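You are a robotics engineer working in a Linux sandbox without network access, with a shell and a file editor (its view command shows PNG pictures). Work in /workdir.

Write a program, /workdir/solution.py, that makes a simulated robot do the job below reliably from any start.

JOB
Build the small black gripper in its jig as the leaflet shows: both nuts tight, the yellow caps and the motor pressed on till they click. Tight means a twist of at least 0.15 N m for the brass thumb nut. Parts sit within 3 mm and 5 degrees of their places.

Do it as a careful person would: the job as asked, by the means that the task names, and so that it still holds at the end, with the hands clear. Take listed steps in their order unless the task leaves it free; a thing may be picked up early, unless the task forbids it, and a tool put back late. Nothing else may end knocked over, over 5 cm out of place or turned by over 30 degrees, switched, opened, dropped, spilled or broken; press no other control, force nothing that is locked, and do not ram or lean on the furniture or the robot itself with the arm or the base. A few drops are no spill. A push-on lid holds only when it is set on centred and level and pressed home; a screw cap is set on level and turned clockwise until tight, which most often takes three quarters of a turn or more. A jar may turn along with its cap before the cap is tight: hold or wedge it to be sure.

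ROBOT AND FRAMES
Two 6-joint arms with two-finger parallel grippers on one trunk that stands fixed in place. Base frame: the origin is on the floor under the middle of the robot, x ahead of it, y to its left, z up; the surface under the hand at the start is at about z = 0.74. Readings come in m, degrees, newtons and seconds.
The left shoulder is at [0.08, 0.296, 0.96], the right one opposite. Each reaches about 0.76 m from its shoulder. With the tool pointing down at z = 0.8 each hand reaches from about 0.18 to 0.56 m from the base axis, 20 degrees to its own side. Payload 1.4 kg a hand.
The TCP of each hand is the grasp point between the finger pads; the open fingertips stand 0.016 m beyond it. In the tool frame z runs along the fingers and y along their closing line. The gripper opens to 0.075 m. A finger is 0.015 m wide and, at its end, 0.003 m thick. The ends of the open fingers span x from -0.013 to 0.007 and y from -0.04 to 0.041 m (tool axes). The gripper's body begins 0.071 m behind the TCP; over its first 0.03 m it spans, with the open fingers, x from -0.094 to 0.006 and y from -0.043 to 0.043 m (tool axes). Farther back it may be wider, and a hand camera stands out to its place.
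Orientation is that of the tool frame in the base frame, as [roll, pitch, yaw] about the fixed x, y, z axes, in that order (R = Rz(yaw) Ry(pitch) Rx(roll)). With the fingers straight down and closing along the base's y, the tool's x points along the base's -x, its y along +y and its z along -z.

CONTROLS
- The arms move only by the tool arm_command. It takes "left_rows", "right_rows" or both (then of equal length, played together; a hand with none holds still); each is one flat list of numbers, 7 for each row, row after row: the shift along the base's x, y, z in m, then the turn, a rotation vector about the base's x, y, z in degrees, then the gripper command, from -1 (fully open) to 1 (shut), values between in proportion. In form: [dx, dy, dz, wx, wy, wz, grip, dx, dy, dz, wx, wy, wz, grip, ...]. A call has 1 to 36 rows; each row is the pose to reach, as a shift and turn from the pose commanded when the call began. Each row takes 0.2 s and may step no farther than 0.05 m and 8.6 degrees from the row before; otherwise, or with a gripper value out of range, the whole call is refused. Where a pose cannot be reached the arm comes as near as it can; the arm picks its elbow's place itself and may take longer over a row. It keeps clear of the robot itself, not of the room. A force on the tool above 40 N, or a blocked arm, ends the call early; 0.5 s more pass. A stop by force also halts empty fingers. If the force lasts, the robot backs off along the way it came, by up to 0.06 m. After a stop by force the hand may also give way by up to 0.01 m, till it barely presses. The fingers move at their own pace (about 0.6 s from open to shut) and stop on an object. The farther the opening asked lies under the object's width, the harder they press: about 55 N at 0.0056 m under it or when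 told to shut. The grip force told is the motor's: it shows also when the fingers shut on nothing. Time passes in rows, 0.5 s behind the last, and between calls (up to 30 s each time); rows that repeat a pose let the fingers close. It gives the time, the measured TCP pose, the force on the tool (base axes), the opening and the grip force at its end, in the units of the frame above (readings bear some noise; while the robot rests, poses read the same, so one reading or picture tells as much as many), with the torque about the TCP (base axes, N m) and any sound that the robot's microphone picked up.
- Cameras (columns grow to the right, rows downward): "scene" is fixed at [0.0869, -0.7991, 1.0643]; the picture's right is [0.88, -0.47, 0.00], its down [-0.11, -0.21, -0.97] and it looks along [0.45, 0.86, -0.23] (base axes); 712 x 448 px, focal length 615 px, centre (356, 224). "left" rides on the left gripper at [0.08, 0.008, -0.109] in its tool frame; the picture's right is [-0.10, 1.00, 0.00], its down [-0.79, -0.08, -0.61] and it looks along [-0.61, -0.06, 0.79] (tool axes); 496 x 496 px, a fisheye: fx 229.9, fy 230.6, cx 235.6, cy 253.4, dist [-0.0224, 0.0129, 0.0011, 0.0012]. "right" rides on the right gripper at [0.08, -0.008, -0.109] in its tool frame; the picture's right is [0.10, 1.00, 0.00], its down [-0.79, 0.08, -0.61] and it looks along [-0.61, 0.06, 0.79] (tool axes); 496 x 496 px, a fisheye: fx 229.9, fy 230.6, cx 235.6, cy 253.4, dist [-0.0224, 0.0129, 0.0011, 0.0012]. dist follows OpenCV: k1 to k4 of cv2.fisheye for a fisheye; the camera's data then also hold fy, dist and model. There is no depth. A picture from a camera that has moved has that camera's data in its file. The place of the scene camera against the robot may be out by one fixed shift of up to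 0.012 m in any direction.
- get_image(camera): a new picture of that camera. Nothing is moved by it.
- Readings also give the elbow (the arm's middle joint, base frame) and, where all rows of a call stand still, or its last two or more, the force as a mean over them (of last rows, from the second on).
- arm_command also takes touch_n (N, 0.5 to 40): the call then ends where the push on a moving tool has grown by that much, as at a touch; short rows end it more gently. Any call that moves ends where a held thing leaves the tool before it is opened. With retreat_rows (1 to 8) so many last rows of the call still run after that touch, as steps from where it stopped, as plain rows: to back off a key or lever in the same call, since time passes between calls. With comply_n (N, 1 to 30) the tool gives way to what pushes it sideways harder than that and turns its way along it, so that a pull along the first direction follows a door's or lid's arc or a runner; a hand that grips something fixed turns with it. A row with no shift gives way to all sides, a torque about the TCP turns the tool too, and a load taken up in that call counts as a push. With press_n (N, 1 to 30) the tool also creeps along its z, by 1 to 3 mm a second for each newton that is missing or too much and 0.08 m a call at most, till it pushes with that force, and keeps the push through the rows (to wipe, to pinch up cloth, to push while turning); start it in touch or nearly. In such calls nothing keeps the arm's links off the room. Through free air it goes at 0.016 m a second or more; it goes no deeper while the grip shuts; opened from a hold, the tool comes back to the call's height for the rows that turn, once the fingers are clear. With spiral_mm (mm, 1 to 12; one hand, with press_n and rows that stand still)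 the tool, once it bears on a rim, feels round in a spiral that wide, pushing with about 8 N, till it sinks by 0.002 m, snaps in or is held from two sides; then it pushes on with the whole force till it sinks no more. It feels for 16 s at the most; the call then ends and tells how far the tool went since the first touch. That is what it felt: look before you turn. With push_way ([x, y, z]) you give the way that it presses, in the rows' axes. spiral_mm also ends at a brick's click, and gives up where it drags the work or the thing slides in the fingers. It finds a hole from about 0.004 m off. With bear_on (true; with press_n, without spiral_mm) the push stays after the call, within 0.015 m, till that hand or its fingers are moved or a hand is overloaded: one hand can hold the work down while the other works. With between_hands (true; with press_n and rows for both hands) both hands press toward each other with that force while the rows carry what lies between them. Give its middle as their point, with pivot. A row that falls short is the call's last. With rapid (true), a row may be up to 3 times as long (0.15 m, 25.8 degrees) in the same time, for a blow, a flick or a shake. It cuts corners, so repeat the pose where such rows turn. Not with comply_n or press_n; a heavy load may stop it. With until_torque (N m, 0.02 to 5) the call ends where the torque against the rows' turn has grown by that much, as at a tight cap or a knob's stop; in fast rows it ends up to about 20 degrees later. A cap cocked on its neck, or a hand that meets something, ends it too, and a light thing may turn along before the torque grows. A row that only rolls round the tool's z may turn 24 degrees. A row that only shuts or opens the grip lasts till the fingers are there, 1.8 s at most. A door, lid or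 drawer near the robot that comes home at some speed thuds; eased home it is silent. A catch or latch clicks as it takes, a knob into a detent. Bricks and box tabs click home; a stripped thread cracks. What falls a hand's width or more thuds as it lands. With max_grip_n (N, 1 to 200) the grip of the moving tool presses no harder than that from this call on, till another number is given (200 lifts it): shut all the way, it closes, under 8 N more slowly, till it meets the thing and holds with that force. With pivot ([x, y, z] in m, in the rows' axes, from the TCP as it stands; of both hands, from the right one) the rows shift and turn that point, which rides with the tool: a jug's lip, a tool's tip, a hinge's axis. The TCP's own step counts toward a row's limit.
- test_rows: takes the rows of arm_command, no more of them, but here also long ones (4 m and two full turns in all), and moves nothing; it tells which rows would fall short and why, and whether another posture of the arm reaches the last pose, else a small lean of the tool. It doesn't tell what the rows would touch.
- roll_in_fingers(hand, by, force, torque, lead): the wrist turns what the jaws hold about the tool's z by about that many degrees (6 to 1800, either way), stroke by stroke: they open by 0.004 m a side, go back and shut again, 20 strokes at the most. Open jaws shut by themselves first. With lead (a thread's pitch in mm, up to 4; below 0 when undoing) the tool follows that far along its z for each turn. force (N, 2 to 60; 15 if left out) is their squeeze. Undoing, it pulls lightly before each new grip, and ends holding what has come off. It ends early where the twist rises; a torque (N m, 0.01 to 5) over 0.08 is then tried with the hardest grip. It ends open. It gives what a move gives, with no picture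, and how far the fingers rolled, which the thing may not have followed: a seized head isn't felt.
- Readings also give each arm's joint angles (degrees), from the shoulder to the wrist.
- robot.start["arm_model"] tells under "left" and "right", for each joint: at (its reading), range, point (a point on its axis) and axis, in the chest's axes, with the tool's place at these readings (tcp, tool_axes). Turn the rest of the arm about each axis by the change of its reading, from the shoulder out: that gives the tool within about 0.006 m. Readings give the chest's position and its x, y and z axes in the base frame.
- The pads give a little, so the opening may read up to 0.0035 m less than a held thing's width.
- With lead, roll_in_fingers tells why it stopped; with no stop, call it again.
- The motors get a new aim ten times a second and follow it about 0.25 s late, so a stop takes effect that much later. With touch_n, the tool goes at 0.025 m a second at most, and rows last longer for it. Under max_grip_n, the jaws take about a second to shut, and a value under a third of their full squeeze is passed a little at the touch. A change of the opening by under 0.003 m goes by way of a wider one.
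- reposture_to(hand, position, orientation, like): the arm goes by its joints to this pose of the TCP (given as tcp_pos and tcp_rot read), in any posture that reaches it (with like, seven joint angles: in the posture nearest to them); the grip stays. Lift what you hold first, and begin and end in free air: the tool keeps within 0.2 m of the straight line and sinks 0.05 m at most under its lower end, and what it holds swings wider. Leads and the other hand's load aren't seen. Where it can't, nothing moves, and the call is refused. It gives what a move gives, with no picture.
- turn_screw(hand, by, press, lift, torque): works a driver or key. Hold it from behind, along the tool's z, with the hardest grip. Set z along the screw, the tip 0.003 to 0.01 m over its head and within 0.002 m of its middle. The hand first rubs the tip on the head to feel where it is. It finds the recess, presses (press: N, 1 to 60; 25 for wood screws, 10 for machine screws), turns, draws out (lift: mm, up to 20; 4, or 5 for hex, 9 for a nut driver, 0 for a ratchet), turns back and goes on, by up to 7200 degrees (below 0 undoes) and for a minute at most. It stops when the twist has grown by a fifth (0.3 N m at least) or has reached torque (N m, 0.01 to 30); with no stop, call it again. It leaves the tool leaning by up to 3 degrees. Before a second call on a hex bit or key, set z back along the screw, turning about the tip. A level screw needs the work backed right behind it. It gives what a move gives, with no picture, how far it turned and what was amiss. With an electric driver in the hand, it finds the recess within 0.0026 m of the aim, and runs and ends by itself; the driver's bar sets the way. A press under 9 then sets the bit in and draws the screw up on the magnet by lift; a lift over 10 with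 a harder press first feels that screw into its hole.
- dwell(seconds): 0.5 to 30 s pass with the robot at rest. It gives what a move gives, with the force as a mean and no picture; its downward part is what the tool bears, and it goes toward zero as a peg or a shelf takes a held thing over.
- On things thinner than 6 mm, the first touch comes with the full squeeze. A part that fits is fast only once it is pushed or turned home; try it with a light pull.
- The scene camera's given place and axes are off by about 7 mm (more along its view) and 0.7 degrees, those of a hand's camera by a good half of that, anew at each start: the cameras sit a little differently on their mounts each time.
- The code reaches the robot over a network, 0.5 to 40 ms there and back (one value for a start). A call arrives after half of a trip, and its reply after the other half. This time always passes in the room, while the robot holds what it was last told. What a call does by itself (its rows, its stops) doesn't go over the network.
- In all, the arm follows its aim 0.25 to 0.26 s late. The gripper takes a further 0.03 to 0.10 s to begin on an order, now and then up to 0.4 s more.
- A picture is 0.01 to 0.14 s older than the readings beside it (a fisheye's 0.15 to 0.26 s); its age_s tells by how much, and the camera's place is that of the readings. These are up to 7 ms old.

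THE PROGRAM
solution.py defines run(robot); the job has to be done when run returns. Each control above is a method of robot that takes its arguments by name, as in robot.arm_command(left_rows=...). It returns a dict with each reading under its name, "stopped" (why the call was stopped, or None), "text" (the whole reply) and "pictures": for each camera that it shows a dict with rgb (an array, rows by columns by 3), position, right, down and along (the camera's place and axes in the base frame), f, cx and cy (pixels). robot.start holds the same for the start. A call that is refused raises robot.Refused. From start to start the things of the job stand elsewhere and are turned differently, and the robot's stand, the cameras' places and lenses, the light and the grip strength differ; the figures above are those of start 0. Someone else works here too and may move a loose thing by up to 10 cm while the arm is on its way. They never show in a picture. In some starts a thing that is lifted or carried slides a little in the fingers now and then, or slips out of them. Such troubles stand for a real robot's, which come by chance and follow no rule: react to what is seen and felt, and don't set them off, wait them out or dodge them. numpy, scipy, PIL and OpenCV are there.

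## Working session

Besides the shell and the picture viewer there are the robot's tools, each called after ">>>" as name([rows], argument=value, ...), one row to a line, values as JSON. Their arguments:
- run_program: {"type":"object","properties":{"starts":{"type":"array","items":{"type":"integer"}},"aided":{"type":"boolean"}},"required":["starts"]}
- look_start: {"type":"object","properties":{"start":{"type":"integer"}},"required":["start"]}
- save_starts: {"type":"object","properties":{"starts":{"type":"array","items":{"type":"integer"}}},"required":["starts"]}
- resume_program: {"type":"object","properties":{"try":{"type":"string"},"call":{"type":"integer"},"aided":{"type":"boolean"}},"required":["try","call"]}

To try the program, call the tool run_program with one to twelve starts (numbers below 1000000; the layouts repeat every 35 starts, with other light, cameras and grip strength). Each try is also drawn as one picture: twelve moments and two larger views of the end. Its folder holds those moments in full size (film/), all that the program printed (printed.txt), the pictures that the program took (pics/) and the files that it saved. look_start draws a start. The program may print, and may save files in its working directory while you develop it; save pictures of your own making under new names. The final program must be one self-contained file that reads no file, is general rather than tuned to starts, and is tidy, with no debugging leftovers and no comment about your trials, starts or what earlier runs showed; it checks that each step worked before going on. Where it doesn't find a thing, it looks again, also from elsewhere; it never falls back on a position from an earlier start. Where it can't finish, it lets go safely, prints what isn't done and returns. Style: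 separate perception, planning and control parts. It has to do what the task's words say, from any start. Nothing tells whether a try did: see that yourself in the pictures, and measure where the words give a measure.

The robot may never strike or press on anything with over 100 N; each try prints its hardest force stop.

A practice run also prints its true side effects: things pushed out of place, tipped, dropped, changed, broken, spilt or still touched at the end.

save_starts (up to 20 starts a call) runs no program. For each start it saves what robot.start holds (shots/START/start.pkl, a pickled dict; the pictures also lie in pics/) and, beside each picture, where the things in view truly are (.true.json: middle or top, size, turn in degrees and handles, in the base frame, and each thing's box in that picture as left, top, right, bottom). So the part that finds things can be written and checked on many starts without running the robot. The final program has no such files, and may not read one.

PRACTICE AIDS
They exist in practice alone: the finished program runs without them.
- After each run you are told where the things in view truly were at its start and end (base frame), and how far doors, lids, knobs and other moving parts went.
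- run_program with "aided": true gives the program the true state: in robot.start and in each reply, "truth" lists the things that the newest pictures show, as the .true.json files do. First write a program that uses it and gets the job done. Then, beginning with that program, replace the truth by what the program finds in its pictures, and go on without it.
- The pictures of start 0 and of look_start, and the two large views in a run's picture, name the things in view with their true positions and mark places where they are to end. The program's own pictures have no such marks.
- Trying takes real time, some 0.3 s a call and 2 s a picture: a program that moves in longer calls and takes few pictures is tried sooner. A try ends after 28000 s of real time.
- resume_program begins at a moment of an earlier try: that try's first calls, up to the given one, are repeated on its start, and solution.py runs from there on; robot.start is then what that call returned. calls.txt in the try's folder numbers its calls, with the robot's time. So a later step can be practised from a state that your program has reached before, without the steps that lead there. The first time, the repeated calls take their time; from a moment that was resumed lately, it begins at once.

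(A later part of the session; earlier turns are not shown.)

```bash
cd /workdir; cat src/i_grasps.py src/j_routes.py src/m_rig.py
```

```text
# ======================================================================================
# Planning: the leaflet's steps, and grasps that take a part to its seat
# ======================================================================================


class Step:
    """A part's seat in the jig (mm, degrees), and how far it goes down over its pins.

    The anchors are what it has to meet, each as the label of an earlier step and a point.
    """

    def __init__(self, label, kind, at, level, yaw, depth, anchors):
        self.label, self.kind, self.depth = label, kind, depth * MM
        self.seat = flat_pose(*np.multiply(at, MM), level * MM, yaw * DEG)
        self.anchors = [(base, np.r_[point, level] * MM) for base, point in anchors]


def leaflet_steps():
    sides = {"left": np.array([-1, 1]), "right": np.array([1, 1])}
    knuckle, joint = GEAR_PIN + LINK_ARM, IDLER_PIN + LINK_ARM
    steps = [Step("body", BODY, (0, 0), 0, 0, 5, [("jig", (0, 0))])]
    for name, kinds, at in (("gear link", (BRASS_LINK, STEEL_LINK), GEAR_PIN), ("idler link", (IDLER, IDLER), IDLER_PIN)):
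        steps += [Step(f"{side} {name}", kind, at * flip, 8, 90 + (LINK_ANGLE - 90) * flip[0], 12.5,
                       [("body", at * flip)] * 9 + [("jig", (at + LINK_ARM) * flip)])
                  for (side, flip), kind in zip(sides.items(), kinds)]
    steps += [Step("sensor", SENSOR, SENSOR_SEAT, 8, 0, 6, [("body", SENSOR_SEAT)]),
              Step("pinion", PINION, PINION_PIN, 8, 0, 7, [("body", PINION_PIN)])]
    steps += [Step(f"{side} finger", kind, knuckle * flip, 16.3, 0, 15.5,
                   [(f"{side} gear link", knuckle * flip), (f"{side} idler link", joint * flip)])
              for (side, flip), kind in zip(sides.items(), (LEFT_FINGER, RIGHT_FINGER))]
    steps += [Step(f"{side} {name} cap", CAP, at * flip, 24.5, 0, 7.3, [(f"{side} {name} link", at * flip)])
              for side, flip in sides.items() for name, at in (("idler", joint), ("gear", knuckle))]
    steps += [Step(f"{side} pad", PAD, (knuckle + FINGER_TAB) * flip, 23.3, 0, 18, [(f"{side} finger", (knuckle + FINGER_TAB) * flip)])
              for side, flip in sides.items()]
    steps += [Step("cover", COVER, (0, 0), 17, 0, 17, [("body", STUD * flip) for flip in sides.values()])]
    steps += [Step(f"{side} nut", NUT, STUD * flip, 29, 0, 6, [("body", STUD * flip)]) for side, flip in sides.items()]
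    return {step.label: step for step in steps + [Step("motor", MOTOR, PINION_PIN, 17.8, 0, 12, [("body", PINION_PIN)])]}


STEPS = leaflet_steps()


def seat_on(step, jig, bases):
    """The step's seat, moved along with the parts that it rests on."""
    drawn = np.array([point for _, point in step.anchors])
    found = np.array([apply(inverse(jig.place) @ bases[base].place @ inverse(STEPS[base].seat), point) if base in bases else point
                      for base, point in step.anchors])
    found[:, 2] = drawn[:, 2]
    turn = np.angle(complex(*(found[-1] - found[0])[:2]) * complex(*(drawn[-1] - drawn[0])[:2]).conjugate() + 1e-12)
    return jig.place @ pose(found.mean(0), rot_z(turn)) @ pose(-drawn.mean(0)) @ step.seat


def flats(at, heading, width, level=0, cost=0.0):
    """Holds on two parallel faces: place (mm), heading (degrees), width, finger tips' level, cost."""
    return [(at, heading + turn, width, level, cost) for turn in (0, 180)]


def all_round(at, width, level, cost=0.0, pitch=20, first=0):
    return [(at, heading, width, level, cost) for heading in np.arange(first, first + 360, pitch)]


def mirrored_holds(holds):
    return [((-x, y), 180 - heading, *rest) for (x, y), heading, *rest in holds]


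WING_HOLDS = flats((28, -14), 0, 54) + flats((-28, -14), 0, 54)
PIN_HOLDS = all_round((42, 0), 5.8, 10.5, 1.6)
GEAR_LINK_HOLDS = flats((29, 0), 0, 13) + all_round((0, 0), 34.5, 0, 0.1, 22.5, 5.75) + PIN_HOLDS
FINGER_HOLDS = (flats((-4.2, 12), 109.1, 14.8) + flats((-17.5, 37.9), 123.6, 14, cost=0.4)
                + flats(FINGER_TAB, 90, 6, 11, 1.2) + flats(FINGER_TAB, 0, 22, 11, 1.5))
HOLDS = {
    BODY: WING_HOLDS + flats((0, -53), 90, 29, 6) + flats((0, 22), 90, 34, cost=0.4),
    BRASS_LINK: GEAR_LINK_HOLDS,
    STEEL_LINK: GEAR_LINK_HOLDS,
    IDLER: flats((15, 0), 0, 13) + flats((22, 0), 0, 13, cost=0.1) + PIN_HOLDS,
    SENSOR: [((0, 0), 0, 14, 0, 0), ((0, 0), 90, 24, 0, 0)],
    PINION: [((0, 0), heading, 8, 10.5, 0) for heading in (0, 18)],
    LEFT_FINGER: mirrored_holds(FINGER_HOLDS),
    RIGHT_FINGER: FINGER_HOLDS,
    CAP: [((0, 0), 0, 13.6, 2, 0)],
    PAD: [((0, 0), 90, 15, 2, 0), ((0, 0), 0, 30, 2, 0.1)],
    COVER: WING_HOLDS + flats((0, 22), 90, 34, cost=0.4),
    NUT: [((0, 0), 0, 23.5, 3, 0)],
    MOTOR: [((0, 0), 0, 26.6, 22, 0)],
}
TILTS = np.array([-20, -10, 0, 10, 17, 24, 30, 35, 40, 45, 50]) * DEG
HOVER = 0.05
LAST_DROP = 2 * MM
NUT_SPARE = 12 * MM


class Grasp:
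    """A hand, and its tool's pose in the part's frame."""

    def __init__(self, hand, hold, tilt):
        at, heading, width, level, cost = hold
        self.hand, self.tilt, self.width, self.level = hand, tilt, width * MM, level * MM
        self.round = width in (5.8, 8, 34.5)
        self.cost = cost + 0.6 * ((tilt - 8 * DEG) / (40 * DEG)) ** 2
        turn = tool_rotation(heading * DEG, tilt)
        pad = turn @ PAD_POINT
        lowest = (FINGER_TIP @ turn.T)[:, 2].min()
        self.tool = pose(np.r_[np.multiply(at, MM) - pad[:2], self.level - lowest], turn)

    def opening(self, spare):
        return min(self.width + spare, FULL_OPENING)


@functools.lru_cache(maxsize=None)
def grasps_of(kind):
    """All grasps in which the hand keeps clear of the rest of the part."""
    grasps = [Grasp(hand, hold, tilt) for hand in HANDS for hold in HOLDS[kind] for tilt in TILTS]
    places = [apply(grasp.tool, hand_points(round(grasp.width / MM) + 2)) for grasp in grasps]
    return [grasp for grasp, points in zip(grasps, places) if (kind.shape.height_at(points) <= points[:, 2] + 0.5 * MM).all()]


def alike(kind, place):
    """All poses in which a part of the kind looks the same as at the place."""
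    return [place @ flat_pose(0, 0, 0, yaw) for yaw in np.arange(0, 2 * np.pi - 1e-6, kind.period or 20 * DEG)]


def grasp_costs(arms, terrain, grasps, places, spare):
    """The cost of each grasp (columns) on the part at each place (rows); infinite if impossible."""
    tools = np.array(places)[:, None] @ np.array([grasp.tool for grasp in grasps])
    costs = np.full(tools.shape[:2], np.inf)
    for hand, opening in {(grasp.hand, grasp.opening(spare)) for grasp in grasps}:
        group = np.flatnonzero([(grasp.hand, grasp.opening(spare)) == (hand, opening) for grasp in grasps])
        leeway = np.minimum(arms[hand].leeway(tools[:, group]), arms[hand].leeway(pose(HOVER * UP) @ tools[:, group]))
        rows, columns = np.nonzero(leeway > 3 * DEG)
        clearance = terrain.clearance(tools[rows, group[columns]], hand_points(round(opening / MM)))
        costs[rows, group[columns]] = (np.array([np.inf, 1.0, 0.3, 0.0])[clearance]
                                       + np.maximum(1 - leeway[rows, columns] / (25 * DEG), 0) ** 2)
    return costs + [grasp.cost for grasp in grasps]


def resting_spots(terrain, table, part):
    """Free spots across the table where the part can be put down to be taken anew."""
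    room, places = terrain.room(table), terrain.COARSE.places
    need, spots = part.kind.shape.radius + 8 * MM, []
    for wish in ((0.33, 0.0), (0.38, 0.17), (0.38, -0.17), (0.4, 0.33), (0.4, -0.33)):
        liking = np.where(room > need, np.minimum(room - need, 0.025) - 0.25 * length(places - wish), -np.inf)
        if liking.max() > -0.04:
            spots.append(places.reshape(-1, 2)[liking.argmax()])
    return spots


class Transfer:
    """One carry: the grasp, and the part's pose before and after."""

    def __init__(self, grasp, source, goal, final):
        self.grasp, self.source, self.goal, self.final = grasp, source, goal, final


def plan_transfer(arms, terrain, table, part, seat, avoid=()):
    """The cost of the best way to the seat, by way of the table if need be, and its first carry."""
    kind, grasps = part.kind, grasps_of(part.kind)
    stops = [alike(kind, part.place), alike(kind, raised(seat, LAST_DROP))]
    tables = [grasp_costs(arms, terrain, grasps, places, spare) for places, spare in zip(stops, (14 * MM, 6 * MM))]
    tables[0] += [1.5 * list(avoid).count(grasp) for grasp in grasps]
    tables[1] *= 2
    if (tables[0].min(0) + tables[1].min(0)).min() > tables[0].min() + tables[1].min() + 1:
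        for spot in resting_spots(terrain, table, part):
            for yaw in np.arange(0, kind.period or 1e-6, 30 * DEG):
                stops.append(alike(kind, flat_pose(*spot, TABLE, yaw) @ pose(-kind.shape.middle * (1, 1, 0))))
                tables.append(grasp_costs(arms, terrain, grasps, stops[-1], 14 * MM))
    costs = np.array([table.min(0) for table in tables])
    carries = np.array([(row + costs).min(1) for row in costs]) + 1
    np.fill_diagonal(carries, np.inf)
    to_go = np.where(np.arange(len(stops)) == 1, 0, np.inf)
    for _ in range(3):
        to_go = np.minimum(to_go, (carries + to_go).min(1))
    stop = (carries[0] + to_go).argmin()
    chosen = (costs[0] + costs[stop]).argmin()
    source, goal = (stops[i][tables[i][:, chosen].argmin()] for i in (0, stop))
    return carries[0, stop] + to_go[stop], Transfer(grasps[chosen], source, raised(goal, -LAST_DROP * (stop == 1)), stop == 1)


def free_strokes(arms, terrain, grasp, seat):
    """The unbroken clockwise runs of poses through which the grasp can turn a nut at the seat."""
    places = np.array([flat_pose(*seat[:3, 3], yaw) for yaw in np.arange(210, -211, -7) * DEG])
    runs, count = ndimage.label(grasp_costs(arms, terrain, [grasp], places, NUT_SPARE)[:, 0] < grasp.cost + 0.4)
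    return [places[runs == number] for number in range(1, count + 1)]


def plan_stroke(arms, terrain, seat):
    """The best grasp for running a nut down at the seat, and the nut's poses in one stroke."""
    choices = [(grasp, places[max(0, len(places) // 2 - 13):][:27])
               for grasp in grasps_of(NUT) for places in free_strokes(arms, terrain, grasp, seat)]
    return max(choices, key=lambda choice: len(choice[1]) - 6 * choice[0].cost, default=(None, []))


# ======================================================================================
# Planning: routes and viewpoints
# ======================================================================================


def rest_pose(arm):
    return arm.station(20 * DEG * OUTWARD[arm.hand], 0.27, 0.215, 12 * DEG)


def survey_poses(arms):
    """Stations from which the two hands, side by side, see the whole table."""
    stations = [(0.27, 40, 12), (0.27, 0, 12), (0.27, -40, 12), (0.46, -30, 20), (0.48, 0, 22), (0.46, 30, 20)]
    return [{hand: arm.station(bearing * DEG, reach, 0.215, tilt * DEG) for hand, arm in arms.items()}
            for reach, bearing, tilt in stations]


def calibration_poses(arm, jig):
    """Views of the jig from nearby, with the wrist turned in various ways."""
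    side, poses = OUTWARD[arm.hand], []
    offsets = lattice((0.135, 0.03), (0.21, 0.03), (0.02, 0.02)) + (-0.06, 0, 0.12)
    for turn, tilt, roll in ((0, 35, 0), (-45, 22, 15), (-60, 15, -15), (0, 10, 0), (60, 15, 15), (45, 22, -15)):
        rotation = tool_rotation(arm.bearing(jig.middle) + turn * DEG * side, tilt * DEG, roll * DEG * side)
        tools = np.array([pose(jig.place[:3, 3] + offset, rotation) for offset in offsets])
        tools = tools[arm.leeway(tools) > 4 * DEG]
        if len(tools):
            rays = np.array([apply(inverse(tool @ arm.mount()), jig.middle) for tool in tools])
            poses.append(tools[np.argmin(length(unit(rays) - (0, -0.5, 0.86)) + 2 * length(rays))])
    return poses


def plan_route(arm, terrain, start, goal, points, other_limb):
    """Waypoints on which the points that ride with the tool pass clear of everything, or None."""
    def drawn_back(tool, back, up):
        return pose(up * UP - rot_z(arm.bearing(tool[:3, 3])) @ (back, 0, 0)) @ tool

    def gap(tool):
        return other_limb.query(limb_points(arm, tool), distance_upper_bound=0.1)[0].min()

    def clear(corners):
        if arm.leeway(np.array(corners[1:])).min() < 1.5 * DEG:
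            return False
        joints = arm.joints_for(np.array(corners))
        path = np.vstack([np.linspace(a, b, int(abs(b - a).max() / DEG) + 2) for a, b in zip(joints, joints[1:])])
        tools = np.array([arm.tool(angles) for angles in path])
        from_ends = np.minimum(*(abs(path - joints[end]).max(1) for end in (0, -1)))
        sunk = tools.copy()
        sunk[:, 2, 3] -= np.minimum(from_ends * 0.1, 12 * MM)
        return (terrain.clearance(sunk, points) >= np.minimum(from_ends // (1.5 * DEG), 3)).all() \
            and all(gap(tool) > least_gap for tool in tools[::4])

    least_gap = min(0.03, 0.8 * gap(start))
    detours = [(0, 0), (0, 0.03), (0.03, 0.06), (0.08, 0.02), (0.08, 0.09), (0.15, 0.15)]
    vias = [[drawn_back(tool, *detour) for tool, detour in zip((start, goal), pair) if any(detour)]
            for pair in sorted(itertools.product(detours, repeat=2), key=np.sum)]
    return next((via + [goal] for via in vias + [[rest_pose(arm)]] if clear([start] + via + [goal])), None)


# ======================================================================================
# Control: moving the arms
# ======================================================================================


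class Setback(Exception):
    """A step did not work out this time."""


class Dropped(Setback):
    """The part has slipped out of the fingers."""


class Rig:
    """The robot's two arms, driven in true poses."""

    ROW_SHIFT, ROW_TURN = 0.04, 7.5 * DEG
    FRICTION = np.array([0.13, 0.42, 0.17, 0.14, 0.17, 0.18]) * DEG
    JITTER = np.array([0.12, 0.6, 1.5, 1.5, 0.5, 0.5]) * DEG

    def __init__(self, robot):
        self.robot, self.reading = robot, robot.start
        self.arms = {hand: Arm(hand, robot.start["chest position"]) for hand in HANDS}
        self.aim = {hand: self._read_pose(hand) for hand in HANDS}
        self.joints = {hand: self.arms[hand].backward(self.aim[hand]) for hand in HANDS}
        self.trend = {hand: np.zeros(6) for hand in HANDS}
        self.grip = {hand: FULL_OPENING for hand in HANDS}
        self.lag = {hand: np.zeros(6) for hand in HANDS}
        self.heard = []

    def _read_pose(self, hand):
        turn = Rotation.from_euler("xyz", self.reading[hand + "_tcp_rot"], degrees=True)
        return pose(self.reading[hand + "_tcp_pos"], turn.as_matrix())

    def tool(self, hand):
        return self.arms[hand].tool(self.joints[hand], self.trend[hand])

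    def opening(self, hand):
        return self.reading[hand + "_gripper_width"]

    def twist(self, hand, point):
        """The torque on the tool about the vertical through the point."""
        lever = self.tool(hand)[:3, 3] - point
        return self.reading[hand + "_moment"][2] + np.cross(lever, self.reading[hand + "_wrist_force"])[2]

    def has_heard(self, sound):
        return any(sound in line for line in self.heard)

    def look(self, hand):
        picture = self.robot.get_image(camera=hand)["pictures"][hand]
        return View(picture, self.arms[hand], self.joints[hand], self.trend[hand], self.opening(hand))

    def play(self, routes, **options):
        """Sends routes of motor angles, one row each. Returns False if the robot cut them short."""
        count = max(len(route) for route in routes.values())
        for first in range(0, count, 36):
            rows, aims = {}, {}
            for hand, route in routes.items():
                poses = [self.arms[hand].forward(route[min(i, len(route) - 1)]) for i in range(first, min(first + 36, count))]
                steps = np.array([difference(aim, self.aim[hand]) for aim in poses]) / (1, 1, 1, DEG, DEG, DEG)
                grips = np.full(len(poses), 1 - 2 * self.grip[hand] / FULL_OPENING)
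                rows[hand + "_rows"], aims[hand] = np.c_[steps.round(7), grips].ravel().tolist(), poses[-1]
            self.reading = self.robot.arm_command(**rows, **options)
            for hand, arm in self.arms.items():
                joints = arm.backward(self._read_pose(hand))
                self.trend[hand] = np.clip(self.trend[hand] + (joints - self.joints[hand]) / (0.25 * DEG), -1, 1)
                self.joints[hand] = joints
            self.heard += [line for line in self.reading["text"].splitlines() if line.startswith("heard")]
            if self.reading["stopped"] or "out of reach" in self.reading["text"]:
                self.aim.update({hand: self._read_pose(hand) for hand in routes})
                if "left the tool" in self.reading["text"]:
                    raise Dropped("the part slipped out of the fingers")
                return False
            self.aim.update(aims)
        return True

    def paced(self, hand, waypoints, speed=1.0):
        """Rows that run through the motor angles from the present aim, easing in and out."""
        arm = self.arms[hand]
        corners = [arm.backward(self.aim[hand])] + list(waypoints)
        path = np.vstack([np.linspace(start, end, int(abs(end - start).max() / (3 * DEG)) + 2)[:-1]
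                          for start, end in zip(corners, corners[1:])] + [corners[-1]])
        poses = [arm.forward(joints) for joints in path]
        steps = np.array([difference(after, before) for before, after in zip(poses, poses[1:])])
        times = np.maximum(length(steps[:, :3]) / self.ROW_SHIFT, length(steps[:, 3:]) / self.ROW_TURN) / speed
        times = np.r_[0, np.cumsum(times + 1e-9)]
        rates = np.r_[0.5, np.ones(max(0, int(np.ceil(times[-1] - 1.3)))), 0.6, 0.2] if times[-1] > 0.4 else np.ones(1)
        moments = np.cumsum(rates) / rates.sum() * times[-1]
        return np.stack([np.interp(moments, times, angles) for angles in path.T], 1)

    def follow(self, waypoints, speed=1.0, rest=1):
        """Moves each hand through its true poses and lets it come to rest."""
        routes = {hand: self.paced(hand, self.arms[hand].joints_for(np.array(poses)), speed)
                  for hand, poses in waypoints.items()}
        if not self.play({hand: np.vstack([route] + [route[-1]] * rest) for hand, route in routes.items()}):
            raise Setback("a move was cut short")

    def aim_for(self, hand, goals):
        """The motor angles to ask for, given the joints' friction and how they lately lagged."""
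        joints = self.arms[hand].joints_for(goals) + self.trend[hand] * self.arms[hand].errors[17:]
        if not np.isfinite(joints).all():
            raise Setback("a pose is out of reach")
        return joints + self.lag[hand] + self.FRICTION * np.tanh((joints - self.joints[hand]) / self.JITTER)

    def ease(self, hand, goal, speed, learn=0.0, **options):
        """A fine move to a true pose. Returns the step that is left; learn tells how much to note it."""
        if self.play({hand: self.paced(hand, [self.aim_for(hand, goal)], speed)}, **options):
            wanted, reached = self.arms[hand].joints_for(np.array([goal, self.tool(hand)]))
            self.lag[hand] += learn * np.nan_to_num((wanted - reached) / max(1, abs(wanted - reached).max() / (2 * DEG)))
        return difference(goal, self.tool(hand))

    def relax(self, hand):
        """Takes the strain out of the arm, leaving it where it is."""
        self.play({hand: self.paced(hand, [self.joints[hand]], 0.4)})

    def set_grip(self, hand, opening, **options):
        """Opens or shuts the fingers, with the arm at ease where it is."""
        self.grip[hand] = opening
        self.play({hand: [self.joints[hand]] * 4}, **options)
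```

```bash
cd /workdir; cat src/e_calibrate.py src/f_detect.py; cat dev/load.py dev/ed.py dev/sm.py; cat dev/lg dev/st dev/pk dev/fits.py; ls dev runs
```

```text
# ======================================================================================
# Perception: the jig, and the arms' errors measured against it
# ======================================================================================

ARM_SCATTER = np.r_[[0.6 * MM] * 3, [0.15 * DEG] * 3]


class Grid:
    """Square cells over the table; rows run along the base's x and columns along its y."""

    def __init__(self, low, high, cell):
        self.low, self.cell = np.asarray(low, float), cell
        self.axes = [np.arange(start, end, cell) for start, end in zip(low, high)]
        self.shape = tuple(len(axis) for axis in self.axes)

    def places(self):
        return np.dstack(np.meshgrid(*self.axes, indexing="ij"))

    def points(self, height):
        return np.dstack([self.places, np.full(self.shape, TABLE + height)])

    def cells(self, points):
        cells = np.clip(np.round((points[..., :2] - self.low) / self.cell).astype(int), 0, np.array(self.shape) - 1)
        return cells[..., 0], cells[..., 1]


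def jig_pattern(yaw, cell):
    """The jig from above: where it is green, and where its white plate shows."""
    patch = Grid((-0.14, -0.14), (0.1401, 0.1401), cell)
    heights = JIG.shape.height_at(patch.points(0) @ rot_z(yaw))
    return cv2.GaussianBlur(np.dstack([heights > MM, heights > -MM]).astype(np.float32), (0, 0), 1.2)


def spot_jig(view):
    """The jig's rough pose in the view's camera, found by its colours."""
    grid = Grid((0.15, -0.45), (0.9, 0.45), 4 * MM)
    pixels = view.pixels_of(grid.points(JIG_PLATE))
    red, green, blue = np.moveaxis(np.log(sample(view.rgb, pixels) + 12.0), -1, 0)
    seen = sample(view.free_pixels(), pixels) > 0
    if seen.mean() < 0.1:
        return None
    greenness, paleness = (shade - np.median(shade[seen]) for shade in (green - red, blue))
    colours = np.dstack([(greenness > 0.4) & (abs(blue - green + 0.2) < 0.22), (paleness > 0.25) | (greenness > 0.4)])
    colours = (colours & seen[..., None]).astype(np.float32)
    matches = []
    for yaw in np.arange(0, 360, 10) * DEG:
        pattern = jig_pattern(yaw, grid.cell)
        pattern = (pattern - pattern.mean((0, 1))) * np.float32([4, 1])
        _, score, _, (column, row) = cv2.minMaxLoc(cv2.matchTemplate(colours, pattern, cv2.TM_CCORR))
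        matches.append((score, *(grid.places[row, column] + 0.14), yaw))
    _, x, y, yaw = max(matches)
    return inverse(view.camera) @ flat_pose(x, y, TABLE + JIG_PLATE, yaw)


def measure_jig(view, guess, rough):
    """The jig's pose in the camera and the information about it, or None if it does not fit."""
    sighting = Sighting(view, JIG.shape, lambda x: guess @ nudged(np.eye(4), x), [view.own_hand(4 * MM)])
    span = 12 * MM if rough else 8 * MM
    steps = lattice((span, 2 * MM), (span, 2 * MM), (span, span), None, None, (4 * DEG, 2 * DEG) if rough else None)
    start, _ = sweep([sighting], np.zeros(6), steps, 2.0 if rough else 1.2)
    x, information = align([sighting], [15 * MM] * 3 + [4 * DEG] * 3, start, (12, 8, 5, 3) if rough else (5, 3))
    if sighting.count < 200 or sighting.support < 0.5:
        return None
    return view, sighting.pose_of(x), information


def measure_mount(arm, views):
    """Finds how the camera sits on the hand from the open fingers' outline; returns its covariance."""
    fingers, spread = OpenFingers(), arm.ERROR_SPREAD[6:12]
    sightings = [Sighting(view, fingers, lambda x: inverse(nudged(arm.drawn_mount, x))) for view in views]
    start, _ = sweep(sightings, np.zeros(6), lattice(*[(12 * MM, 2 * MM)] * 3, None, None, None), 2.0)
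    arm.errors[6:12], information = align(sightings, spread, start, (8, 5, 3))
    return np.linalg.inv(information / len(views) + np.diag(spread ** -2)) + np.diag((spread / 8) ** 2)


def whitener(covariance):
    return np.linalg.inv(np.linalg.cholesky(covariance))


def fit_arm_errors(arms, mounts, measurements, jig):
    """Fits both arms' errors and the jig's place to the measurements; returns the jig's pose."""
    size = len(Arm.ERROR_SPREAD)
    spread = np.r_[0.05, 0.05, 10 * DEG, Arm.ERROR_SPREAD, Arm.ERROR_SPREAD]
    columns = {hand: np.r_[:3, 3 + i * size:3 + (i + 1) * size] for i, hand in enumerate(HANDS)}

    def misfit(view, seen, values, shift=np.zeros(6)):
        place = nudged(jig, np.r_[values[:2], 0, 0, 0, values[2]])
        return difference(inverse(seen) @ inverse(nudged(view.reckoned_camera(values[3:]), shift)) @ place, np.eye(4))

    x = np.r_[0, 0, 0, arms["left"].errors, arms["right"].errors]
    for tolerance in (100, 30, 10, 5, 5):
        normal, gradient = np.eye(len(x)), -x / spread
        for hand, (mount, covariance) in mounts.items():
            own = columns[hand][9:15]
            slopes = whitener(covariance) * spread[own]
            normal[np.ix_(own, own)] += slopes.T @ slopes
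            gradient[own] += slopes.T @ whitener(covariance) @ (mount - x[own])
        for view, seen, information in measurements:
            own = columns[view.arm.hand]
            gap = misfit(view, seen, x[own])
            slopes = np.array([misfit(view, seen, x[own] + step) - gap for step in np.diag(spread[own] / 100)]).T * 100
            scatter = np.array([misfit(view, seen, x[own], step) - gap for step in np.diag(ARM_SCATTER)]).T
            weights = whitener(8 * np.linalg.inv(information) + scatter @ scatter.T)
            weights /= np.hypot(1, length(weights @ gap) / tolerance)
            normal[np.ix_(own, own)] += (weights @ slopes).T @ weights @ slopes
            gradient[own] -= (weights @ slopes).T @ weights @ gap
        x += spread * np.linalg.solve(normal, gradient)
    for hand, arm in arms.items():
        arm.errors = x[columns[hand][3:]]
    return nudged(jig, np.r_[x[:2], 0, 0, 0, x[2]])


def calibrate(arms, views, jig=None):
    """Finds the jig and the arms' errors from the views. Returns None if the jig is not seen."""
    mounts = {}
    for hand, arm in arms.items():
        covariance = measure_mount(arm, [view for view in views if view.arm is arm][-6:])
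        mounts[hand] = arm.errors[6:12].copy(), covariance
    for rough in (True, False) if jig is None else (False,):
        measurements = []
        for view in views:
            view.camera = view.reckoned_camera()
            guess = spot_jig(view) if rough else inverse(view.camera) @ jig
            measurements += [] if guess is None else filter(None, [measure_jig(view, guess, rough)])
        if len({view.arm.hand for view, _, _ in measurements}) < 2:
            return None
        if rough:
            places = np.array([view.camera @ seen for view, seen, _ in measurements])
            typical = min(places, key=lambda place: abs(places - place).sum())
            jig = flat_pose(*typical[:2, 3], TABLE + JIG_PLATE, yaw_of(typical))
        jig = fit_arm_errors(arms, mounts, measurements, jig)
    for view in views:
        view.camera = view.reckoned_camera()
    return jig


# ======================================================================================
# Perception: finding the loose parts on the table
# ======================================================================================

# Colours against the table's, as logarithms: brightness, red over green, blue over green.
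# Each range has the lowest and the highest values that count in full; brass may glint.
TONES = {
    "black": [((-2.5, -0.35, 0.05), (-0.55, -0.03, 0.5))],
    "steel": [((-0.3, -0.3, 0.16), (0.9, -0.09, 0.5))],
    "brass": [((-0.6, -0.12, -0.35), (0.6, 0.12, -0.125)), ((0.25, -0.15, -0.2), (0.8, -0.05, -0.03))],
    "white": [((0.0, -0.3, 0.15), (0.9, -0.09, 0.5))],
    "yellow": [((-0.3, -0.12, -1.8), (0.6, 0.1, -0.42))],
    "red": [((-2.0, 0.3, -0.05), (-0.3, 1.5, 0.5))],
    "blue": [((-1.2, -1.2, 0.55), (0.1, -0.33, 1.5))],
}
TONE_SOFTNESS = np.array([0.22, 0.08, 0.09], np.float32)


class TopView:
    """Several views laid flat on the table, in colours that are relative to the table's own."""

    def __init__(self, views, grid, height=5 * MM):
        self.views, self.grid = views, grid
        points = grid.points(height)
        tones, weights = np.zeros(grid.shape + (3,), np.float32), np.zeros(grid.shape, np.float32)
        for view in views:
            pixels = view.pixels_of(points)
            rays = view.camera[:3, 3] - points
            weight = sample(view.free_pixels(), pixels) * (rays[..., 2] / np.sum(rays ** 2, -1)) ** 8
            tones += weight[..., None] * sample(table_tones(view), pixels)
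            weights += weight
        self.tones = tones / np.maximum(weights, 1)[..., None]

    def evidence(self, tone):
        gaps = [(np.maximum(low - self.tones, self.tones - high) / TONE_SOFTNESS).max(-1) for low, high in np.float32(TONES[tone])]
        return np.clip(1 - np.min(gaps, 0), 0, 1)

    def candidates(self, kind, most):
        """The poses where the kind's outline best matches its colour, as (match, pose)."""
        evidence, peaks = self.evidence(kind.tone), []
        for yaw, pattern in outline_patterns(kind, self.grid.cell):
            match = cv2.filter2D(evidence, -1, pattern, borderType=cv2.BORDER_CONSTANT)
            tops = (match > 0.25) & (match == cv2.dilate(match, np.ones((9, 9))))
            peaks += [(value, *place, yaw) for value, place in zip(match[tops], self.grid.places[tops])]
        chosen = []
        for value, x, y, yaw in sorted(peaks, reverse=True):
            if len(chosen) < most and not any(np.hypot(x - other[1], y - other[2]) < 15 * MM
                                              and abs(wrapped(yaw - other[3], kind.period or 1)) < 50 * DEG for other in chosen):
                chosen.append((value, x, y, yaw))
        return [(value, flat_pose(x, y, TABLE, yaw) @ pose(-kind.shape.middle * (1, 1, 0))) for value, x, y, yaw in chosen]


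@functools.lru_cache(maxsize=3)
def table_tones(view):
    """The picture in tones that are zero on the bare table."""
    red, green, blue = np.moveaxis(np.log(view.rgb + np.float32(12)), -1, 0)
    tones = np.dstack([green, red - green, blue - green])
    coarse = cv2.resize(tones, None, fx=0.25, fy=0.25, interpolation=cv2.INTER_AREA)
    wood = (view.free_pixels()[2::4, 2::4] > 0) & (coarse[..., 1] - coarse[..., 2] > 0.36)
    table = np.zeros_like(coarse) + np.median(coarse[wood] if wood.any() else coarse.reshape(-1, 3), 0)
    for tolerance in ((0.5, 0.07, 0.09), (0.25, 0.05, 0.06)):
        wood = (length((coarse - table) / tolerance) < 1).astype(np.float32)
        share = cv2.GaussianBlur(wood, (0, 0), 6)[..., None] + 0.02
        table += cv2.GaussianBlur((coarse - table) * wood[..., None], (0, 0), 6) / share
    return tones - cv2.resize(table, tones.shape[:2])


@functools.lru_cache(maxsize=None)
def outline_patterns(kind, cell):
    """Weights that are positive on the part as seen from above and negative around it, for each turn."""
    reach = cell * np.ceil((kind.shape.radius + 7 * MM) / cell)
    patch = Grid((-reach, -reach), (reach + cell / 2, reach + cell / 2), cell)
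    patterns = []
    for yaw in np.linspace(0, kind.period, max(1, round(kind.period * kind.shape.radius / (6 * MM))), endpoint=False):
        inside = kind.shape.height_at(patch.points(0) @ rot_z(yaw) + kind.shape.middle) > 0
        gap = ndimage.distance_transform_edt(~inside) * cell
        around = (gap > 2.5 * MM) & (gap < 7 * MM)
        patterns.append((yaw, np.float32(inside / inside.sum() - around / around.sum())))
    return patterns


def nearest_views(views, point, most):
    def sees(view):
        hand, place = view.own_hand(4 * MM)
        into = inverse(view.camera @ place)
        return view.shows(view.pixels_of(point)) and not hand.hides(apply(into, [point]), apply(into, view.camera[:3, 3]))[0]

    return sorted(filter(sees, views), key=lambda view: length(view.camera[:3, 3] - point))[:most]


def fit_upright(kind, guess, views, span=5 * MM, depth=2 * MM, scatter=1.0):
    """The pose of an upright part near the guess, and how well its edges are borne out."""
    def sighting(view, i):
        return Sighting(view, kind.shape, lambda x: inverse(view.camera) @ nudged(guess, np.r_[x[:3] + x[i:i + 3], 0, 0, x[3]]),
                        [view.own_hand()])

    sightings = [sighting(view, 4 + 3 * i) for i, view in enumerate(views)]
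    turn = min(kind.period / 2, 0.8 * span / kind.shape.radius)
    steps = lattice((span, span / 4), (span, span / 4), None, (turn, turn / 3) if turn else None)
    start, _ = sweep(sightings, np.zeros(4 + 3 * len(views)), np.pad(steps, ((0, 0), (0, 3 * len(views)))))
    x, _ = align(sightings, [span, span, depth, turn + 1e-6] + [scatter * ARM_SCATTER[0]] * 3 * len(views), start, (4, 3))
    return nudged(guess, np.r_[x[:3], 0, 0, x[3]]), mean_support(sightings)


def find_parts(views, grid, wanted, taken):
    """Finds upright parts. wanted maps kinds to their number, and taken lists things that are known."""
    flat, found = TopView(views, grid), []
    for kind, count in wanted.items():
        top_view = flat if kind.shown_at < 15 * MM else TopView(views, grid, kind.shown_at)
        for match, guess in top_view.candidates(kind, 2 * count + 3 if kind.period > np.pi else count + 3):
            closest = nearest_views(views, apply(guess, kind.shape.middle), 3)
            if closest and not any(thing.overlaps(Thing(kind, guess)) for thing in taken):
                place, support = fit_upright(kind, guess, closest, scatter=2.0)
                found.append(Thing(kind, place, match * support))
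    chosen = []
    for part in sorted(found, key=lambda part: -part.score):
        if part.score > 0.15 and sum(other.kind is part.kind for other in chosen) < wanted[part.kind] \
                and not any(other.overlaps(part) for other in chosen):
            chosen.append(part)
    return chosen


def bare_table(view, points):
    """For each point: 1 if the view shows bare table behind it, -1 if something else, 0 if nothing."""
    tones = table_tones(view)
    other = length(np.dstack([tones[..., 0] + 0.1, tones[..., 1:]]) / (0.6, 0.08, 0.09)) > 1
    other = cv2.dilate(cv2.medianBlur(other.astype(np.uint8), 3), np.ones((3, 3)))
    verdicts = view.free_pixels() * (1 - 2 * other.astype(np.float32))
    return np.array([sample(verdicts, view.pixels_of(layer)) for layer in points]).round().astype(np.int8)


def survey_surroundings(views, grid, things):
    """Where the table is, and the heights of all on it that is not among the things.

    Space is free where some view shows bare table through it. Thin shiny things escape that
    test, so the middle of every broad patch counts as tall. A leaflet is a ramp.
    """
    layers = [grid.points(level) for level in np.arange(0, 0.1, 0.01)]
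    free, solid = np.zeros((2, len(layers)) + grid.shape, bool)
    for view in views:
        verdicts = bare_table(view, layers)
        free, solid = free | (verdicts > 0), solid | (verdicts < 0)
    beyond_front = np.maximum.accumulate(free[0].mean(1) > 0.3)
    within_left = np.maximum.accumulate(free[0].mean(0)[::-1] > 0.3)[::-1]
    table = ndimage.binary_erosion(np.outer(beyond_front, within_left), iterations=3, border_value=1)
    known = np.zeros(grid.shape, bool)
    for thing in things:
        known[grid.cells(apply(thing.place, thing.kind.shape.sole))] = True
    unknown = table & solid[0] & ~free[0] & ~ndimage.binary_dilation(known, iterations=2)
    unknown = ndimage.binary_opening(ndimage.binary_closing(unknown), np.ones((2, 2)))
    heights = np.logical_and.accumulate(~free, 0).sum(0) * 0.01 * unknown
    broad = ndimage.distance_transform_edt(unknown) * grid.cell > 0.021
    heights[ndimage.binary_dilation(broad) | (heights > 0.095)] = 0.2
    blobs, count = ndimage.label(unknown)
    for blob in (blobs == number for number in range(1, count + 1)):
        if blob.sum() * grid.cell ** 2 > 0.02:
            ramp = (np.cumsum(blob, 0) - 1) * grid.cell / np.tan(LEAFLET_LEAN)
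            heights[blob] = ndimage.maximum_filter1d(ramp, 9, 1)[blob] + 3 * MM
    return table, heights


import glob,pickle,sys,time
for _f in sorted(glob.glob('/workdir/src/*.py'),key=lambda f:f.replace('c_arm','c_u')): exec(compile(open(_f).read(),_f,'exec'))
np.set_printoptions(precision=2,suppress=True,linewidth=220)
U=np.r_[[MM]*3,[DEG]*3]
def DEBUG(*a,**k):
    if a: print(*a)
def calls(run):
    f=open(glob.glob(f'/workdir/runs/{run}/calls.pkl')[0],'rb')
    while True:
        try: yield pickle.load(f)
        except EOFError: return
def montage(ims,n,f='/tmp/a.png'):
    ims=list(ims)
    while len(ims)%n: ims.append(ims[0]*0)
    cv2.imwrite(f,np.vstack([np.hstack(ims[i:i+n]) for i in range(0,len(ims),n)]))
def draw(view,sights,scale=3,crop=None,centre=None,gamma=1):
    im=cv2.resize(view.rgb[...,::-1],None,fx=scale,fy=scale,interpolation=cv2.INTER_CUBIC)
    if gamma!=1: im=(255*(im/255.)**gamma).astype('u1')
    for s in sights:
        for q,m in zip(s.pixels,s.edges.materials): cv2.circle(im,tuple(np.round(((q+0.5)*scale-0.5)*8).astype(int)),5,(0,0,255) if MATERIALS[m] not in('crease','red') else (255,255,0),-1,cv2.LINE_AA,3)
    if crop:
        if centre is None: P=sights[-1].pixels;centre=(P.min(0)+P.max(0))/2
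        im=cv2.getRectSubPix(im,(crop,crop),tuple(map(float,np.array(centre)*scale)))
    return cv2.rotate(im,cv2.ROTATE_180)
class Fake:
    """ideal robot, for checking moves"""
    class Refused(Exception): pass
    def __init__(s,n=0):
        s.start=pickle.load(open(f'/workdir/shots/{n}/start.pkl','rb'));s.o=dict(s.start,stopped=None,text='');s.t=0
    def get_image(s,camera): return s.start
    def arm_command(s,**k):
        for h in HANDS:
            if h+'_rows' in k:
                r=np.array(k[h+'_rows']).reshape(-1,7);assert np.isfinite(r).all();d=np.diff(np.vstack([np.zeros(7),r]),axis=0);assert length(d[:,:3]).max()<0.05
                s.o[h+'_tcp_pos']=s.o[h+'_tcp_pos']+r[-1,:3];s.o[h+'_tcp_rot']=(Rotation.from_rotvec(r[-1,3:6],degrees=True)*Rotation.from_euler('xyz',s.o[h+'_tcp_rot'],degrees=True)).as_euler('xyz',degrees=True)
        s.t+=0.5+0.2*len(r);return s.o
class Replay:
    """answers with the recorded replies"""
    class Refused(Exception): pass
    def __init__(s,run): s.it=calls(run);s.start=next(s.it)[2];s.n=0
    def _next(s,name):
        n,k,o=next(s.it);s.n+=1;assert n==name,(s.n,n,name);s.args=k;return o
    def get_image(s,**k): return s._next('get_image')
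    def arm_command(s,**k): return s._next('arm_command')
def truth(n):
    import json;T={}
    for f in glob.glob(f'/workdir/shots/{n%35}/pics/*.true.json'):
        for t in json.load(open(f))['things']: T[t['name'],tuple(t['centre'])]=t
    return list(T.values())
NAMES={'gripper body':'body','left gripper finger':'left finger','right gripper finger':'right finger','finger pad':'pad','drive pinion':'pinion','gear sensor':'sensor','gripper cover':'cover','pin cap':'cap','brass thumb nut':'nut','gripper motor':'motor'}
def true_parts(n):
    out=[]
    for t in truth(n):
        k=NAMES.get(t['name'],t['name'])
        if k in SHAPES: out.append((k,flat_pose(*t['centre'][:2],TABLE,t['yaw']*DEG)@pose(-SHAPES[k].middle*[1,1,0])))
    return out
KINDS={k.name:k for k in list(globals().values()) if isinstance(k,Kind)}
def survey(n):
    arms,views,jig,_=pickle.load(open(f'/tmp/sv{n}.pkl','rb'))
    return arms,views,Thing(JIG,jig),[Thing(KINDS[k],p) for k,p in pickle.load(open(f'/tmp/parts{n}.pkl','rb'))]
class _Un(pickle.Unpickler):
    def persistent_load(s,p): return None if p[0]=='robot' else globals()[p[1]] if p[0]=='class' else KINDS[p[1]]
def state(run,n=99999):
    fs=[f for f in sorted(glob.glob(f'/workdir/runs/{run}/state*.pkl')) if int(f[-8:-4])<=n] or sorted(glob.glob(f'/workdir/runs/{run}/state*.pkl'))[:1]
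    return _Un(open(fs[-1],'rb')).load()[1]
def first_call(run):
    l=open(f'/workdir/runs/{run}/log.txt').readline().split()
    return int(l[0]) if l[1]=='resumed' else 0
def history(run,arms=None):
    """yields n, name, args, reply, rig (state after the call), view"""
    it=calls(run);r=Replay(run);rig=Rig(r);rig.arms=arms or state(run).arms;next(it)
    for n,(name,k,o) in enumerate(it,1+first_call(run)):
        v=None
        if name=='get_image': h=k['camera'];v=View(o['pictures'][h],rig.arms[h],rig.joints[h],rig.trend[h],rig.opening(h))
        elif 'left_tcp_pos' in o:
            rig.reading=o
            for h,arm in rig.arms.items():
                j=arm.backward(rig._read_pose(h));rig.trend[h]=np.clip(rig.trend[h]+(j-rig.joints[h])/(0.25*DEG),-1,1);rig.joints[h]=j
        yield n,name,k,o,rig,v
def crop(v,centre,sc=4,size=(380,300),pts=(),gamma=.6):
    c=v.pixels_of(np.asarray(centre));M=np.array([[-sc,0,size[0]/2+sc*c[0]],[0,-sc,size[1]/2+sc*c[1]]])
    im=cv2.warpAffine(v.rgb[...,::-1],M,size,flags=cv2.INTER_CUBIC);im=(255*(im/255.)**gamma).astype('u1')
    for P,col in zip(pts,((255,0,255),(255,255,0),(0,255,0),(0,0,255))):
        for q in v.pixels_of(P)@M[:,:2].T+M[:,2]: cv2.circle(im,tuple(np.round(q*8).astype(int)),4,col,-1,cv2.LINE_AA,3)
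    return im
def lines(run,word):
    return [(int(l.split()[0]),l.split(None,1)[1].strip()) for l in open(f'/workdir/runs/{run}/log.txt') if len(l.split())>1 and l.split()[0].isdigit() and l.split(None,1)[1].startswith(word)]
def true_of(o,kind,near):
    T=[t for t in o['truth'] if kind.name.split()[-1] in t['name'].split()[-1] and (kind.name.split()[0] in t['name'])]
    return min(T,key=lambda t:length(np.array(t['centre'])-near)) if T else None
def records(pat,test=lambda r:True):
    for f in sorted(glob.glob(f'/tmp/set_{pat}*.pkl')):
        for r in pickle.load(open(f,'rb')):
            if test(r): yield r
def true_pose(t,kind): return flat_pose(*t['centre'],t['yaw']*DEG)@pose(-kind.shape.middle)
def edge_pts(kind,q,v): return apply(q,kind.shape.edges_from(apply(inverse(q),v.camera[:3,3])).points)
import glob
def _f(n): return glob.glob(f'/workdir/src/{n}*.py')[0] if '/' not in n else '/workdir/'+n
def rep(n,a,b):
    s=open(_f(n)).read();assert s.count(a)==1,(n,s.count(a),a[:80]);open(_f(n),'w').write(s.replace(a,b))
def span(n,a,b,new):
    s=open(_f(n)).read();assert s.count(a)==1,(n,s.count(a),a);i=s.index(a);j=s.index(b,i+1) if b else len(s);open(_f(n),'w').write(s[:i]+new+s[j:])
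import sys,re,glob
for d in sorted(sum([glob.glob(f'/workdir/runs/{a}*') for a in sys.argv[1:]],[])):
    out=[];n=0;first=None
    for l in open(d+'/log.txt'):
        w=l.split()
        if len(w)<2: continue
        if w[1]=='==':
            m=re.match(r'\s*\d+ == (.*) (left|right) ([\d.]+) (-?[\d.]+) (\w+)',l)
            out.append(' '+''.join(x[0] for x in m[1].split()[:-1])+m[1].split()[-1][:3].title()+('' if m[5]=='True' else '>'))
        elif w[1]=='peck': out.append('.')
        elif w[1]=='setback': out.append('[%s@%s]'%(' '.join(w[-2:]),w[0]))
        elif w[1]=='SAVED' and w[2]=='dropped': out.append('[DROP@%s]'%w[0])
        elif w[1]=='NOTE': out.append('[%s@%s]'%(' '.join(w[2:]),w[0]))
        elif 'heard' in l and 'snap' not in l: out.append('{%s@%s}'%(l.split('heard: ')[1].split()[0],w[0]))
        elif re.match(r'\S*(Error|Dropped|Setback)',w[0]): out.append(' !'+l[:50].strip())
    print(d.split('start')[1]+':',re.sub(r'\.+',lambda m:'' if len(m[0])==1 else str(len(m[0])),''.join(out)))
#!/bin/bash
sed -e 's/  */ /g; s/\[ /[/g; s/-0\.0\b/0/g; s/\b0\.0\b/0/g; s/\b0\././g' /workdir/runs/$1/log.txt | awk -v a=${2:-0} -v b=${3:-99999} '($1+0>0) && ($1>=a && $1<=b)' | cut -c1-${W:-220}
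#!/bin/bash
# st RUN label
dev/lg $1 | awk -v L="== $2" '/ == /{p=index($0,L)>0} p' | grep -v "^[0-9]* \(touch\|SAVED\)"
#!/bin/bash
W=170 dev/st $1 "$2" | grep -v "hover\|floor" | awk '/ stir [0-9]/{gsub(/[][]/,""); if(++c<'${3:-7}') printf "(%s %s %s y%s) ", $6,$7,$8,$11; next} / peck /{next} {c=0;print}'
import cv2,sys,numpy as np
ims=[];run=None
for a in sys.argv[1:]:
    if '_' in a: run=a
    else: ims.append(cv2.putText(cv2.imread(f'/workdir/runs/{run}/fit{int(a):04d}.jpg'),f'{run[9:]}:{a}',(4,16),0,0.5,(255,255,255),1))
if len(ims)%2 and len(ims)>1: ims.append(ims[0]*0)
cv2.imwrite('/tmp/a.png',np.vstack([np.hstack(ims[i:i+2]) for i in range(0,len(ims),2)]))
dev:
build.py
ed.py
fitfing.py
fitjig.py
fitkin.py
fitkin2.py
fitkin3.py
fitparts.py
fits.py
harness.py
intr.py
kin0.py
lg
load.py
m.py
mkset.py
pk
rect0.py
sm.py
st
t_cal.py
t_det.py
t_fake.py
t_plan.py
util0.py
x1.py
x2.py
x_survey.py

runs:
002_start0
003_start9
004_start0
005_start0
005_start3
005_start4
005_start9
006_start0
006_start3
007_start0
008_start0
008_start36
008_start37
008_start41
008_start42
008_start43
008_start47
008_start48
008_start50
008_start51
008_start52
008_start54
009_start0
009_start36
009_start50
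010_start0
011_start0
011_start36
011_start41
011_start50
011_start52
012_start41
013_start41
014_start41
015_start41
016_start41
017_start41
018_start41
019_start41
020_start41
021_start41
022_start41
023_start41
024_start0
024_start36
024_start37
024_start38
024_start39
024_start42
024_start43
024_start47
024_start50
024_start51
024_start52
024_start54
index.txt
```

```bash
cd /workdir; python dev/sm.py 024; df -h /workdir /tmp | cat; du -sh runs; ls /tmp/*.pkl | head -50 | tr '\n' ' '
```

```text
0:  Bod> Bod lgLin rgLin liLin riLin> riLin Sen Pin lFin> lFin rFin liCap lgCap2 riCap rgCap lPad rPad Cov lNut !<run_path>Dropped: the part slipped out of the fi
36:  Bod lgLin rgLin liLin> liLin riLin> riLin Sen Pin5 lFin> lFin[been moved@287] lFin rFin liCap lgCap2 riCap2 rgCap4 lPad rPad Cov> Cov lNut2 rNut !<run_path>Dropped: the part slipped out of the fi
37:  Bod lgLin rgLin> rgLin liLin riLin> riLin Sen Pin17 lFin> lFin rFin liCap lgCap riCap rgCap lPad rPad>[been moved@500] rPad2 Cov> Cov lNut !<run_path>Dropped: the part slipped out of the fi
38:  Bod lgLin rgLin liLin> liLin[been moved@147] liLin riLin> riLin Sen Pin6 lFin> lFin rFin> rFin liCap lgCap riCap rgCap>
39:  Bod lgLin> lgLin rgLin>[been moved@117] rgLin> rgLin liLin riLin> riLin Sen Pin13 lFin rFin7 liCap2 lgCap[go down@445] lgCap[go down@476] lgCap{pop@507}[go down@507] !<run_path>Setback: the part does not go down
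42:  Bod lgLin> lgLin rgLin> rgLin liLin riLin>[been moved@181] riLin> riLin2 Sen2 Pin12 lFin rFin3 liCap lgCap riCap rgCap lPad rPad Cov> Cov[DROP@551] Cov2 lNut !<run_path>Dropped: the part slipped out of the fi
43:  Bod[DROP@54] Bod lgLin rgLin liLin2 riLin> riLin Sen[been moved@212] Sen Pin11 lFin>
47:  Bod> Bod lgLin> lgLin rgLin> rgLin liLin riLin> riLin Sen Pin lFin4 rFin> rFin liCap lgCap2 riCap rgCap lPad rPad Cov lNut !<run_path>Dropped: the part slipped out of the fi
50:  Bod lgLin> lgLin rgLin2 liLin riLin> riLin Sen2 Pin17 lFin> lFin rFin25[go on@474] rFin25[go on@596] rFin liCap lgCap riCap2 rgCap lPad4 rPad> rPad Cov> Cov lNut !<run_path>Dropped: the part slipped out of the fi
51:  Bod> Bod lgLin rgLin> rgLin liLin riLin Sen Pin[been moved@232] Pin21 lFin rFin> rFin liCap2 lgCap riCap rgCap lPad> lPad rPad[go down@562] rPad25 Cov> Cov lNut25[go on@851] lNut25[go on@974] lNut2 rNut !<run_path>Dropped: the part slipped out of the fi
52:  Bod lgLin rgLin>[DROP@102] rgLin> rgLin liLin> liLin riLin Sen Pin lFin> lFin rFin> rFin liCap lgCap riCap2 rgCap lPad5 rPad> rPad Cov lNut3 !<run_path>Dropped: the part slipped out of the fi
54:  Bod lgLin> lgLin rgLin liLin> liLin riLin> riLin Sen> Sen Pin9 lFin rFin> rFin25[go on@465] rFin2 liCap3 lgCap riCap> riCap rgCap> rgCap lPad rPad> rPad2 Cov lNut2 !RuntimeError: the nut does not get tight
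Filesystem      Size  Used Avail Use% Mounted on
/dev/vda        252G  5.9G   76G   8% /
/dev/vda        252G  5.9G   76G   8% /
3.4G	runs
/tmp/fr.pkl /tmp/jigfit.pkl /tmp/kin_left.pkl /tmp/kin_right.pkl /tmp/parts0.pkl /tmp/parts36.pkl /tmp/parts37.pkl /tmp/parts41.pkl /tmp/parts42.pkl /tmp/parts43.pkl /tmp/parts47.pkl /tmp/parts48.pkl /tmp/parts50.pkl /tmp/parts51.pkl /tmp/parts52.pkl /tmp/parts54.pkl /tmp/set_024_start0.pkl /tmp/set_024_start36.pkl /tmp/set_024_start37.pkl /tmp/set_024_start38.pkl /tmp/set_024_start39.pkl /tmp/set_024_start42.pkl /tmp/set_024_start43.pkl /tmp/set_024_start47.pkl /tmp/set_024_start50.pkl /tmp/set_024_start51.pkl /tmp/set_024_start52.pkl /tmp/set_024_start54.pkl /tmp/sur0.pkl /tmp/sur36.pkl /tmp/sur37.pkl /tmp/sur41.pkl /tmp/sur42.pkl /tmp/sur43.pkl /tmp/sur47.pkl /tmp/sur48.pkl /tmp/sur50.pkl /tmp/sur51.pkl /tmp/sur52.pkl /tmp/sur54.pkl /tmp/sv0.pkl /tmp/sv36.pkl /tmp/sv37.pkl /tmp/sv41.pkl /tmp/sv42.pkl /tmp/sv43.pkl /tmp/sv47.pkl /tmp/sv48.pkl /tmp/sv50.pkl /tmp/sv51.pkl 
```

```bash
cd /workdir; W=130 dev/st 024_start36 "left nut" | head -120
```

```text
539 == left nut right 23.50 17.00 True 1.09
541 hover [-1.0 -.9 -.8 0] .51
545 floor .68 [-1.4 -.4 3.0 0 0 -.1]
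548 shut 22.30 [-.8 0 0 0 -.1 0] [-.3 0 -.5 -.1 .2 0] .56 TRUE [4.7 1.5 -.2 58.0 0]
552 watch [-.9 .2 -.7 -.1 1.7 0] .60 TRUE [3.3 .9 -.5 57.9 0] seat [-.3 .2 0] cam [-.6 -.8 -.6]
554 watch [-.7 .2 -.7 -.2 1.3 0] .58 TRUE [3.4 1.2 -.7 58.2 2.0] seat [-.3 .2 0] cam [-.6 -.7 -.3]
556 stir 3.00 1.50 1.50 [1.0 1.7 5.5 .2 -.2 .1]
556 peck [0 0 0] [-1.7 -.3 -2.6] [1.3 1.5 5.5]
560 stir 3.00 1.50 1.50 [-.2 .4 -.5 0 .1 0]
560 peck [-1.0 0 0] [-.8 -.5 -2.3] [-1.1 .4 -.5]
561 stir -1.00 1.50 1.00 [.3 .1 -.4 0 -.1 -.2]
562 first .03
567 seated [-.1 -.2 -1.5 .3 .2 -.3] .63 TRUE [3.5 2.0 0 15.1 0]
567 stroke left 10.00 182
570 seated [.2 -.7 -1.2 .7 0 -.2] .59 TRUE [4.0 1.4 0 115.1 0]
575 turn .07 22.90 17.10 [-.6 .9 -1.1 0 .3 .7]
581 turn .03 22.90 19.60 [-1.1 1.0 -1.3 .2 .2 .6]
587 turn .05 22.90 18.90 [-1.0 .7 -2.5 .1 .5 .8]
593 turn .05 22.90 18.50 [-1.9 1.2 -1.4 .1 .4 .6]
599 turn .05 21.70 18.00 [-.2 .9 -2.1 -.1 .2 .4]
605 turn .08 21.70 18.80 [-.7 1.1 -1.2 .2 .2 .6]
611 turn .08 21.70 18.60 [-1.4 2.1 -1.5 .2 .4 .7]
617 turn .04 21.70 19.70 [-2.7 1.2 -1.4 .2 .5 .8]
623 turn .06 21.70 19.60 [-1.3 1.3 -1.9 .1 .5 .5]
629 turn .07 21.70 17.70 [-1.6 2.1 -.3 0 .6 .5]
635 turn .07 21.70 18.70 [-1.5 1.0 -.6 .1 .3 .7]
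641 turn .08 21.70 18.80 [-3.1 1.1 -.5 .4 .4 .7]
647 turn .14 21.70 16.70 [1.6 -.9 .5 -.4 -.3 1.9]
653 turn .20 21.70 18.00 [1.4 -1.0 0 -.2 -.2 2.1]
657 tighten 9.00 -.00 21.70
658 tighten 6.00 .10 21.40
659 tighten 3.00 .26 21.40
660 tighten .00 .26 21.40
661 tighten -3.00 .39 21.40
664 seated [.2 .1 -1.5 .5 .3 -.1] .69 TRUE [3.6 2.4 0 131.1 0]
```

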